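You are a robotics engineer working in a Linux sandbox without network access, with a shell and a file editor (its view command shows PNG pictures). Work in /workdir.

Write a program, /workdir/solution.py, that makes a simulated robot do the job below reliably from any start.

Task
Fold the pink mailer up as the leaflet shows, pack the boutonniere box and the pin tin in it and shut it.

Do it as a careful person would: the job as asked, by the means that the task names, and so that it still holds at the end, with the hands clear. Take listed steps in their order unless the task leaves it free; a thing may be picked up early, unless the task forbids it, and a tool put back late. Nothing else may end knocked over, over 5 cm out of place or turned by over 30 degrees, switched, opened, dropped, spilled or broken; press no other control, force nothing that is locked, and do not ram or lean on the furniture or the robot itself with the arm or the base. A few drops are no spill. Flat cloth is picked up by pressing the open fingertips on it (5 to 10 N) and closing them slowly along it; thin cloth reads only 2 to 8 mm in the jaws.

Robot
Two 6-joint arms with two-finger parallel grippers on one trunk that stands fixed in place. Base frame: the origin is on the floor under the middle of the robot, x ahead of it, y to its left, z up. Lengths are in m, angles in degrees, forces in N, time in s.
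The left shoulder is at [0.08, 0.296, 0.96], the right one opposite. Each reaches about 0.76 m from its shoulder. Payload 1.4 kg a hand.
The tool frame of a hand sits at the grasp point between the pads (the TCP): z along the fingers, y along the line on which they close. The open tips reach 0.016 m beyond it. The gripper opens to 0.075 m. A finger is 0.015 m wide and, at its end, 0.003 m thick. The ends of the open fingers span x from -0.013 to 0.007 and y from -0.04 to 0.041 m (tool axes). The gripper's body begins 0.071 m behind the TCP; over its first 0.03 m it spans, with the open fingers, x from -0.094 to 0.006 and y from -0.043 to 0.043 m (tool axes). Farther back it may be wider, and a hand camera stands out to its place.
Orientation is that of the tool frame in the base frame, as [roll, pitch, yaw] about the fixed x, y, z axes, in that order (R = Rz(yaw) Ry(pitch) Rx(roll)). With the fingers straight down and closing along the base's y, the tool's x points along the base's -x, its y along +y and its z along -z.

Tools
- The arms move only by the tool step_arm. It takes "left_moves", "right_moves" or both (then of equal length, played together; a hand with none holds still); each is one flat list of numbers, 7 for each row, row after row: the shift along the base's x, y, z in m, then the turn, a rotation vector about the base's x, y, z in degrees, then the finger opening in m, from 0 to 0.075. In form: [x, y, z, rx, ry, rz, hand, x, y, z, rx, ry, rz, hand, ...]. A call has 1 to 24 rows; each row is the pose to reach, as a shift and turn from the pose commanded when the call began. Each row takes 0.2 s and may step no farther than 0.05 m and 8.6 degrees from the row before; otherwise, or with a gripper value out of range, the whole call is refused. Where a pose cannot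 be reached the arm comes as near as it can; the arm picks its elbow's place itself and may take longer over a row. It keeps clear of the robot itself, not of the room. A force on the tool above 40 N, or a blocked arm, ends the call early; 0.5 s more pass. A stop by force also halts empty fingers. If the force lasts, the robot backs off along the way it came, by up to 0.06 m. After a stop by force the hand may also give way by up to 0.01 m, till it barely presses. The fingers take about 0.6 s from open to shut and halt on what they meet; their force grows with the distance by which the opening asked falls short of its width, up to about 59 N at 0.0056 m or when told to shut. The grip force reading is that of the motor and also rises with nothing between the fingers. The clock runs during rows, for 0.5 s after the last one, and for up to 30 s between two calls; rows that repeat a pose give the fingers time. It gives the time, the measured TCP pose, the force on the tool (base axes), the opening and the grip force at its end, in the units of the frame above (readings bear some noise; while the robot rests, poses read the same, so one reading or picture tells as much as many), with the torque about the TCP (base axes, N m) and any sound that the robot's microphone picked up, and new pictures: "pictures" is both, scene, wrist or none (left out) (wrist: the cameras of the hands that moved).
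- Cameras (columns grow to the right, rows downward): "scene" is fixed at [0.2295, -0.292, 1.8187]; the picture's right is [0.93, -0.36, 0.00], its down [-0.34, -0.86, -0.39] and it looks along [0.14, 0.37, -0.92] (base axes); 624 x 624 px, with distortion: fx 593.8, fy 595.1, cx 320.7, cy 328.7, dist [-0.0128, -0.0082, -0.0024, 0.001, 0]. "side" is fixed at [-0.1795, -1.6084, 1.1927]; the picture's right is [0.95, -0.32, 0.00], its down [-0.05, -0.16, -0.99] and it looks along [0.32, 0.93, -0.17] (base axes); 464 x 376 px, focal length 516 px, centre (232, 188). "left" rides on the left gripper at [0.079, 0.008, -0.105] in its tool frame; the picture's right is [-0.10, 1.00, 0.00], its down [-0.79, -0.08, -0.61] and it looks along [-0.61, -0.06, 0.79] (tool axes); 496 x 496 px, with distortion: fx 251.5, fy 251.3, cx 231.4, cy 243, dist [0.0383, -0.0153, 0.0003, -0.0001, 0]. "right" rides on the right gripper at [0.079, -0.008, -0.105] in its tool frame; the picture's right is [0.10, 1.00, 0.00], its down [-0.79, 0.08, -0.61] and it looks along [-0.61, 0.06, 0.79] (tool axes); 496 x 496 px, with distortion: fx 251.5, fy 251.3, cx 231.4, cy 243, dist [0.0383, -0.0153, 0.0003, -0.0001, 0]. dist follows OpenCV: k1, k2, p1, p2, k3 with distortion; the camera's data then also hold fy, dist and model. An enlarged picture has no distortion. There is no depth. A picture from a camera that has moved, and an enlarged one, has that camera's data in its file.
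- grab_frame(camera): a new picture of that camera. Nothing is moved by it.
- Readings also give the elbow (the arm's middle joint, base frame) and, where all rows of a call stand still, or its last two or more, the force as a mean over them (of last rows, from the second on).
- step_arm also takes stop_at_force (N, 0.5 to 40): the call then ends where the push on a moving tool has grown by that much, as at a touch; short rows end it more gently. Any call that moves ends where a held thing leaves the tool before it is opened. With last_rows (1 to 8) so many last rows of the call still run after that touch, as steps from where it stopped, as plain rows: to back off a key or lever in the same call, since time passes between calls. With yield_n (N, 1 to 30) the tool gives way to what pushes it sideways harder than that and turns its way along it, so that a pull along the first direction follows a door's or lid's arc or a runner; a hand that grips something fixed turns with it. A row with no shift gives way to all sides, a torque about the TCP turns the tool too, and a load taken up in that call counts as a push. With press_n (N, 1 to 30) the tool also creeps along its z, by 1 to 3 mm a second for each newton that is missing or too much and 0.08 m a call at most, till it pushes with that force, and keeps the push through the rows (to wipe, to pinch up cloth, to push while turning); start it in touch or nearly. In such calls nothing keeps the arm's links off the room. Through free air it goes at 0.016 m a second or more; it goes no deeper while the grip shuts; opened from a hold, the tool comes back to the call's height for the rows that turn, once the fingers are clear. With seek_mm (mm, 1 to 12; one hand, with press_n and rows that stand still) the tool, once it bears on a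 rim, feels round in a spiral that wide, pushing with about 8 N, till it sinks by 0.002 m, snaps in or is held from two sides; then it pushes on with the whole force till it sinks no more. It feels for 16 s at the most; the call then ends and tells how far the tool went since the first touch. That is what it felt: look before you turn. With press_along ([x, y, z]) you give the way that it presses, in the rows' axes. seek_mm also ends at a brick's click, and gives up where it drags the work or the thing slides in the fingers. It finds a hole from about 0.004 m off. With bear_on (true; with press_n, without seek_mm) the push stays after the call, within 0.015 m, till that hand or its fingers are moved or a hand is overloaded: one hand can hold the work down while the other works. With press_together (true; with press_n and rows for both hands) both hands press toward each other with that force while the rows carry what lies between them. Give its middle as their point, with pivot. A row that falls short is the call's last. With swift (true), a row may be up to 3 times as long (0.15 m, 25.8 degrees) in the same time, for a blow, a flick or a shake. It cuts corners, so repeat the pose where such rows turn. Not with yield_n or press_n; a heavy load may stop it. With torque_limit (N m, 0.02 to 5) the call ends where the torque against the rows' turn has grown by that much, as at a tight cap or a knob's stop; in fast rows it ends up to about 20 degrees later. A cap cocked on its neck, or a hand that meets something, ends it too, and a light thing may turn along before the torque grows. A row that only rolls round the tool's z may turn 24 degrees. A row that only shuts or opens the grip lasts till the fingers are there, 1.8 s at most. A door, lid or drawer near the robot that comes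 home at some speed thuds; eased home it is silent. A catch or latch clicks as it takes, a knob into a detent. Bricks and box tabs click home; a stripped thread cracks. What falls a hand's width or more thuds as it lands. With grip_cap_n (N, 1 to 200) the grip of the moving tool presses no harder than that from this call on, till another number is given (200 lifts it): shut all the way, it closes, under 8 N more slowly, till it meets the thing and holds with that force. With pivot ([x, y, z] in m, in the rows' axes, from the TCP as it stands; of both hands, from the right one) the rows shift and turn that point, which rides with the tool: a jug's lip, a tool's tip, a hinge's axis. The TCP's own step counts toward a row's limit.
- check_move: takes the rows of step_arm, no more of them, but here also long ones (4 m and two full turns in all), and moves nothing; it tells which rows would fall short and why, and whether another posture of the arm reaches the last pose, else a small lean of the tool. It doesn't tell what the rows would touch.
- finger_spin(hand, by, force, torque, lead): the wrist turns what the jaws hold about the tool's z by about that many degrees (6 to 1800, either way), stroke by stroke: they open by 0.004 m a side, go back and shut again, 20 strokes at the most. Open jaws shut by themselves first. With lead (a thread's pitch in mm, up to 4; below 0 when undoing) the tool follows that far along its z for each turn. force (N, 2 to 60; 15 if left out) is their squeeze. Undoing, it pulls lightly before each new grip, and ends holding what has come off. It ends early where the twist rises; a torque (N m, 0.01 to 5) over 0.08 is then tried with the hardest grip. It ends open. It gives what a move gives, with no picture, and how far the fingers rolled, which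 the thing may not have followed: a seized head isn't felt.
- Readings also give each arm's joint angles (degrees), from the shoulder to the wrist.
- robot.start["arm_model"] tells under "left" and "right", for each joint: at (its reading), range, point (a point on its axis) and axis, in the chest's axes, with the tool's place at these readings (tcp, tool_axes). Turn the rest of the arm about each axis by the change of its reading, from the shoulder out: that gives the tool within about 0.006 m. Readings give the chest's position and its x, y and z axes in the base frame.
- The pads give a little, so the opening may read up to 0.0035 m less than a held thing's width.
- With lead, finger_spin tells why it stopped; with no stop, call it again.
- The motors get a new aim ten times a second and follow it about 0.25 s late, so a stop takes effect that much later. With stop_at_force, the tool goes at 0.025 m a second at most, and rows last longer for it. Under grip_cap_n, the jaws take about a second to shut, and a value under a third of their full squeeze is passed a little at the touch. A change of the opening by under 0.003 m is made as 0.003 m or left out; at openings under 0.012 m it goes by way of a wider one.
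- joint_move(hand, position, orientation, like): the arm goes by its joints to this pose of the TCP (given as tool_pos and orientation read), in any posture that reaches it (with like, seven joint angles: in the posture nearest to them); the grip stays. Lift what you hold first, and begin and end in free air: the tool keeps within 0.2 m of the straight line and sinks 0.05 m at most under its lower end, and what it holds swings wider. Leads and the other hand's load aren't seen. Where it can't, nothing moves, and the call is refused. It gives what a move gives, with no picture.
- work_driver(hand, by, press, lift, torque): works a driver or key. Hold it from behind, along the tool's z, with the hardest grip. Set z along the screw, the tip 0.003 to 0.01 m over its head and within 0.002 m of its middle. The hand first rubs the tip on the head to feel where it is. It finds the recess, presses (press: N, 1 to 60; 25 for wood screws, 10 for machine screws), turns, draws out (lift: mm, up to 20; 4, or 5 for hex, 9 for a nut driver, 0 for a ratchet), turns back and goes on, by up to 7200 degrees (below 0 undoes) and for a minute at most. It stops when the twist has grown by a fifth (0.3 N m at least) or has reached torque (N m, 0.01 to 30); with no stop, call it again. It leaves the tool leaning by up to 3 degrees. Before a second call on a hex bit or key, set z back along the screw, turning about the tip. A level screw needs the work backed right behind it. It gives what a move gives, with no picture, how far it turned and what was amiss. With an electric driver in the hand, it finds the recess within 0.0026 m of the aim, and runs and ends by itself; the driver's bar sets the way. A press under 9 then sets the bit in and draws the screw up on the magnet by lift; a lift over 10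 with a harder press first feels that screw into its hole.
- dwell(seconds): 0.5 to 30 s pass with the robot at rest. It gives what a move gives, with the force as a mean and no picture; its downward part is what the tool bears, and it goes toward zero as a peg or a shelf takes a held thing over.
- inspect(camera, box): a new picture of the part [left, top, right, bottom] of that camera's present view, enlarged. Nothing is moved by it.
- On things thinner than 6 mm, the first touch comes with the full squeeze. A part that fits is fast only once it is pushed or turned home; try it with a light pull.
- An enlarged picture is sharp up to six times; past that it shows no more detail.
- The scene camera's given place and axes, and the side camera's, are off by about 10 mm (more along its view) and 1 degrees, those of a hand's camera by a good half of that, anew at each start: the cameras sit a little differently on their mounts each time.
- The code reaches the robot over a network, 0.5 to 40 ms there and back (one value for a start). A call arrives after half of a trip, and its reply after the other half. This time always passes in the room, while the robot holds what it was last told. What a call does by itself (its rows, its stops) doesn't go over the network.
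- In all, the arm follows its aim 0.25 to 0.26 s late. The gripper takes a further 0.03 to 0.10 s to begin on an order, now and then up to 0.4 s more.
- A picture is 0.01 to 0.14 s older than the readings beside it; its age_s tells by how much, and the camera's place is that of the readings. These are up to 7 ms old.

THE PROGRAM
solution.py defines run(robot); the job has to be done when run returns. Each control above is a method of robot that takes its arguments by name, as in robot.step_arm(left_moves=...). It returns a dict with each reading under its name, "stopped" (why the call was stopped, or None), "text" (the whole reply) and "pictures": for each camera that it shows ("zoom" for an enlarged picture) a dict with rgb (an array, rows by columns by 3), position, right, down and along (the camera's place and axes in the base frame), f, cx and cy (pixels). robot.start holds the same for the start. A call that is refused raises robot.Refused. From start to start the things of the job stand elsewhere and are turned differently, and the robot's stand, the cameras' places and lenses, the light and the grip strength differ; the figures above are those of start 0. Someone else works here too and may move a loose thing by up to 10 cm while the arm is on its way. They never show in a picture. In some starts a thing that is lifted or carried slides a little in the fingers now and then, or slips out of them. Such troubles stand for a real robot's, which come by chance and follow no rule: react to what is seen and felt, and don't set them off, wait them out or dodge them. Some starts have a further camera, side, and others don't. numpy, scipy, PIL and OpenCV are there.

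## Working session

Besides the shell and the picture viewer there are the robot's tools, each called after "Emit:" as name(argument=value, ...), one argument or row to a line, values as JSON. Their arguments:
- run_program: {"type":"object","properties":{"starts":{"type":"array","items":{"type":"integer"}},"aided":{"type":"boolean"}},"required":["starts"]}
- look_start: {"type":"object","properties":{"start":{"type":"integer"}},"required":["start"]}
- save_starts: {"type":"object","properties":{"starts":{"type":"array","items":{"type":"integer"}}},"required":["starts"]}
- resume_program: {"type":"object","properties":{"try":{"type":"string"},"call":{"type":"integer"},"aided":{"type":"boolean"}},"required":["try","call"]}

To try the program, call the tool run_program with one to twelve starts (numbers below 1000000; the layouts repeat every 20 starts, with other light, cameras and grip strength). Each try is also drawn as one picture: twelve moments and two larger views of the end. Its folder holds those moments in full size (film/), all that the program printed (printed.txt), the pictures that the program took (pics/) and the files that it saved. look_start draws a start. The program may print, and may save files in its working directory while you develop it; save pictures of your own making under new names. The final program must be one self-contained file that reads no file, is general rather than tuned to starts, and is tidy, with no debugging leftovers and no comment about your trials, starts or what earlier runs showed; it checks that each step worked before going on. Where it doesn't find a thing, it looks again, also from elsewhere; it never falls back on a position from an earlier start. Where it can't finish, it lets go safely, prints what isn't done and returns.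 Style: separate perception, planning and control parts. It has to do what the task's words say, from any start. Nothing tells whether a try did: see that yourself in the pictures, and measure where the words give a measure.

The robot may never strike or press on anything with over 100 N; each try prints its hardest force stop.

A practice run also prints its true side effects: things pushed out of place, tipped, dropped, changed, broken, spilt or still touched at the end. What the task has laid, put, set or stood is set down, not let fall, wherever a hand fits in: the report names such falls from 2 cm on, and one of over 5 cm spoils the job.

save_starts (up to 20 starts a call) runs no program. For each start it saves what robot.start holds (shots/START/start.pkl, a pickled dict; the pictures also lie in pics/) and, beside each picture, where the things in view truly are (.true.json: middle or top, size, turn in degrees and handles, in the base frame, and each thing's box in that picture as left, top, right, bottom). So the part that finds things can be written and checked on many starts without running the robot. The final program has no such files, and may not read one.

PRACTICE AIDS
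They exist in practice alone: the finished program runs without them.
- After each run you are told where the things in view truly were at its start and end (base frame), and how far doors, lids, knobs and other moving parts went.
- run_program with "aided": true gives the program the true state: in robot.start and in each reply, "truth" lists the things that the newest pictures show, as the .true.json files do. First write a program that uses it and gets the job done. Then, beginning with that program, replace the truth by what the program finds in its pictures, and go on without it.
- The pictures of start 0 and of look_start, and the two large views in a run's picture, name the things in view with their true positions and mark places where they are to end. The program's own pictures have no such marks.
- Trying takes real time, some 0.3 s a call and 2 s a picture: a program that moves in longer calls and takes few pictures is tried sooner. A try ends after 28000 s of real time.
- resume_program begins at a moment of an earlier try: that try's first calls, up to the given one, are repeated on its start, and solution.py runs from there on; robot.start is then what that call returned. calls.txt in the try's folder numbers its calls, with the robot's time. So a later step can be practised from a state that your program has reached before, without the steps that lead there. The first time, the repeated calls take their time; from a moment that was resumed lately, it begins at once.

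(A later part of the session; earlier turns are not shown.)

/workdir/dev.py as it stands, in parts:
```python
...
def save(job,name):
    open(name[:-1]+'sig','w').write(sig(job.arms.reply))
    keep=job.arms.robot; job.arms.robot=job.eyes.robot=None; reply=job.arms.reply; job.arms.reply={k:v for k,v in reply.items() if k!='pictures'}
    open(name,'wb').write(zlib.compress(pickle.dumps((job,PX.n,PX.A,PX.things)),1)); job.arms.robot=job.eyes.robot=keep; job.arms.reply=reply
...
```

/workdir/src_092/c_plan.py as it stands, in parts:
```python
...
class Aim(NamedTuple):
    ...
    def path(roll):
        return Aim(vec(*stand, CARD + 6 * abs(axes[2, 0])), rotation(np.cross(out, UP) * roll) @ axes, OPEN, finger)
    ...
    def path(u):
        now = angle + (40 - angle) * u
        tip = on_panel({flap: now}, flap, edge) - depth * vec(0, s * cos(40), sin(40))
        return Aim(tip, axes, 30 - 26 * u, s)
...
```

```bash
cd /workdir && ls runs/092_start97/film && ls runs/092_start97/pics | tail -n 8 && python3 - <<'E'
import glob, os
from PIL import Image, ImageDraw
import numpy as np, cv2
tiles=[]
for d in sorted(glob.glob('runs/092_start*')):
    fs=sorted(glob.glob(d+'/film/*'))
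    fs=[f for f in fs if f.lower().endswith(('.png','.jpg'))]
    print(d, [os.path.basename(f) for f in fs[-3:]], Image.open(fs[-1]).size)
E
```

```text
00_0s.png
01_47s.png
02_96s.png
03_163s.png
04_262s.png
05_408s.png
06_615s.png
07_759s.png
08_939s.png
09_1157s.png
10_1302s.png
11_1529s.png
968_zoom.json
968_zoom.png
991_zoom.json
991_zoom.png
992_zoom.json
992_zoom.png
999_left.json
999_left.png
runs/092_start69 ['09_1004s.png', '10_1254s.png', '11_1497s.png'] (640, 400)
runs/092_start70 ['09_1058s.png', '10_1221s.png', '11_1464s.png'] (640, 400)
runs/092_start73 ['09_983s.png', '10_1212s.png', '11_1479s.png'] (640, 400)
runs/092_start74 ['09_959s.png', '10_1179s.png', '11_1425s.png'] (640, 400)
runs/092_start81 ['09_1129s.png', '10_1388s.png', '11_1568s.png'] (640, 400)
runs/092_start82 ['09_1177s.png', '10_1301s.png', '11_1585s.png'] (640, 400)
runs/092_start84 ['09_1036s.png', '10_1277s.png', '11_1530s.png'] (640, 400)
runs/092_start85 ['09_1020s.png', '10_1259s.png', '11_1496s.png'] (640, 400)
runs/092_start92 ['09_1030s.png', '10_1209s.png', '11_1450s.png'] (640, 400)
runs/092_start97 ['09_1157s.png', '10_1302s.png', '11_1529s.png'] (640, 400)
runs/092_start98 ['09_978s.png', '10_1204s.png', '11_1456s.png'] (640, 400)
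runs/092_start99 ['09_1068s.png', '10_1313s.png', '11_1517s.png'] (640, 400)
```

```bash
cd /workdir && python3 - <<'E'
import glob, os
from PIL import Image, ImageDraw
ds=sorted(glob.glob('runs/092_start*'))
W=400
sheet=Image.new('RGB',(4*W,3*W))
for i,d in enumerate(ds):
    f=sorted(glob.glob(d+'/film/11_*.png'))[0]
    im=Image.open(f).convert('RGB').crop((120+50,50,520-50,350)).resize((W,W),Image.LANCZOS)
    ImageDraw.Draw(im).text((5,5),d[-7:],fill=(255,255,0))
    sheet.paste(im,((i%4)*W,(i//4)*W))
sheet.save('/tmp/ends_092.png')
E
```

```text
(no output)
```

View /tmp/ends_092.png

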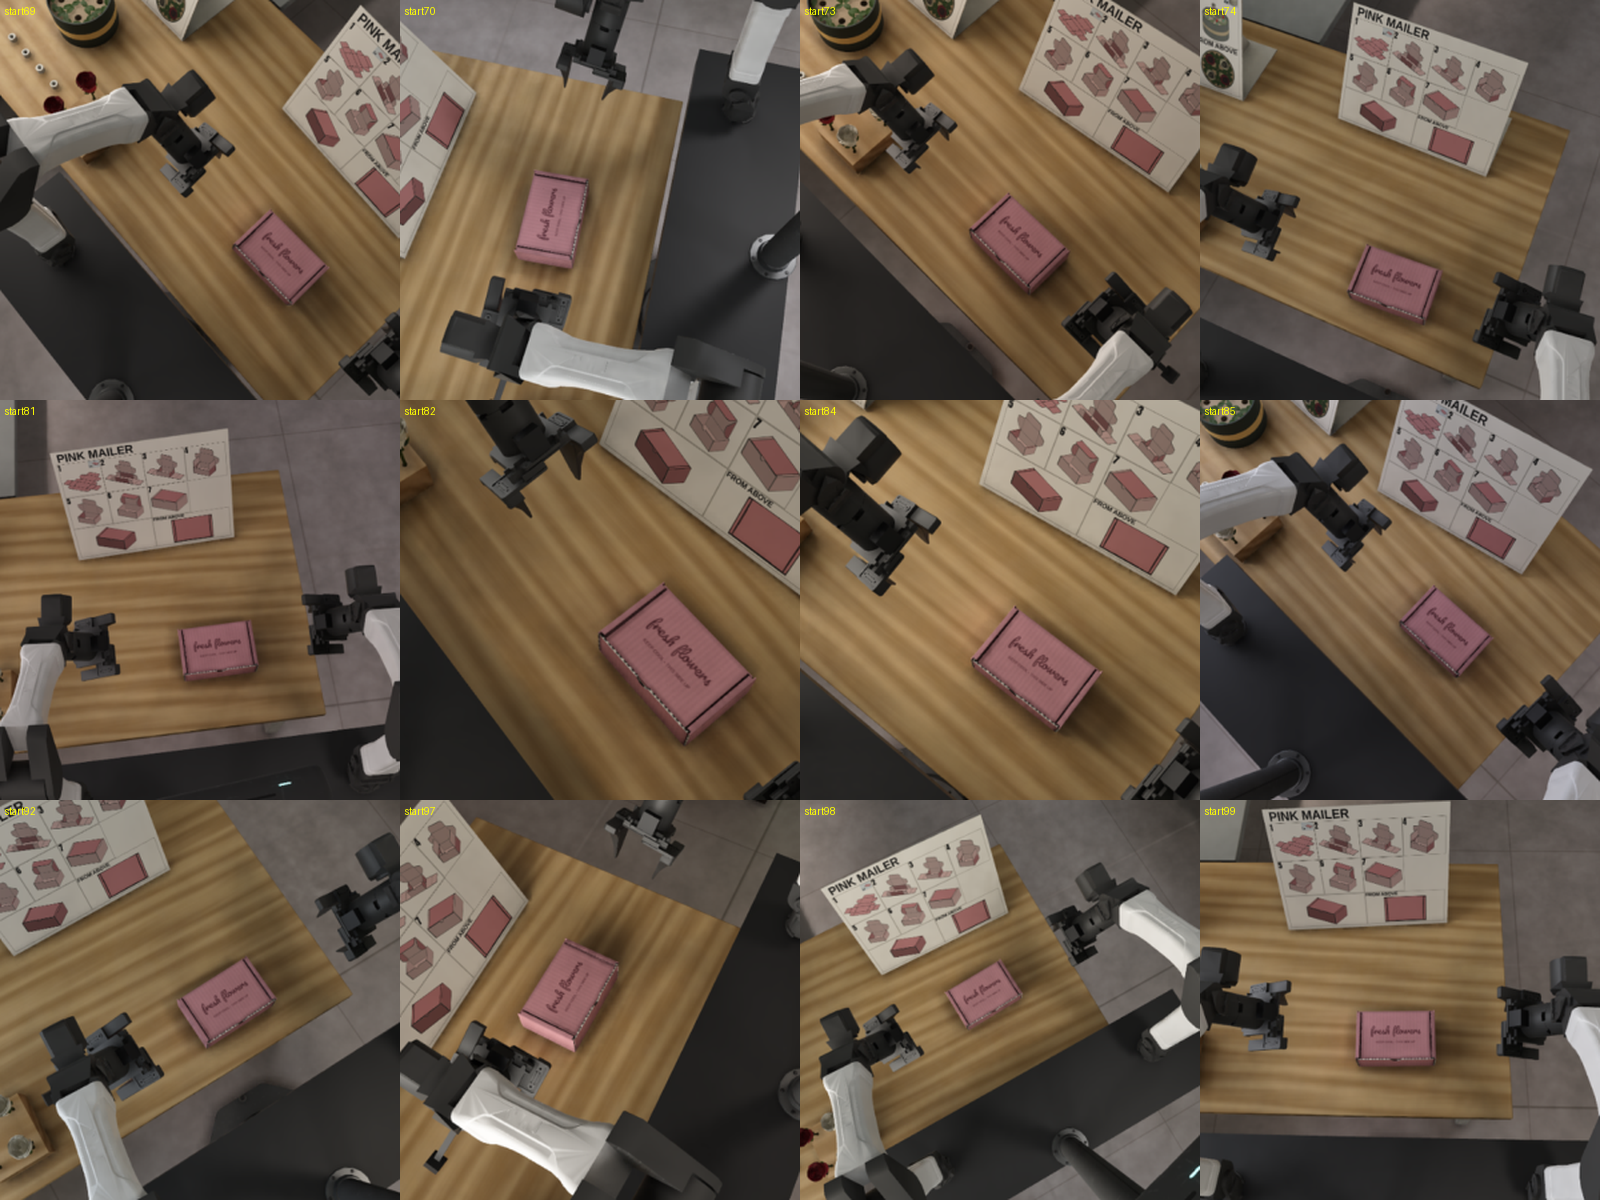

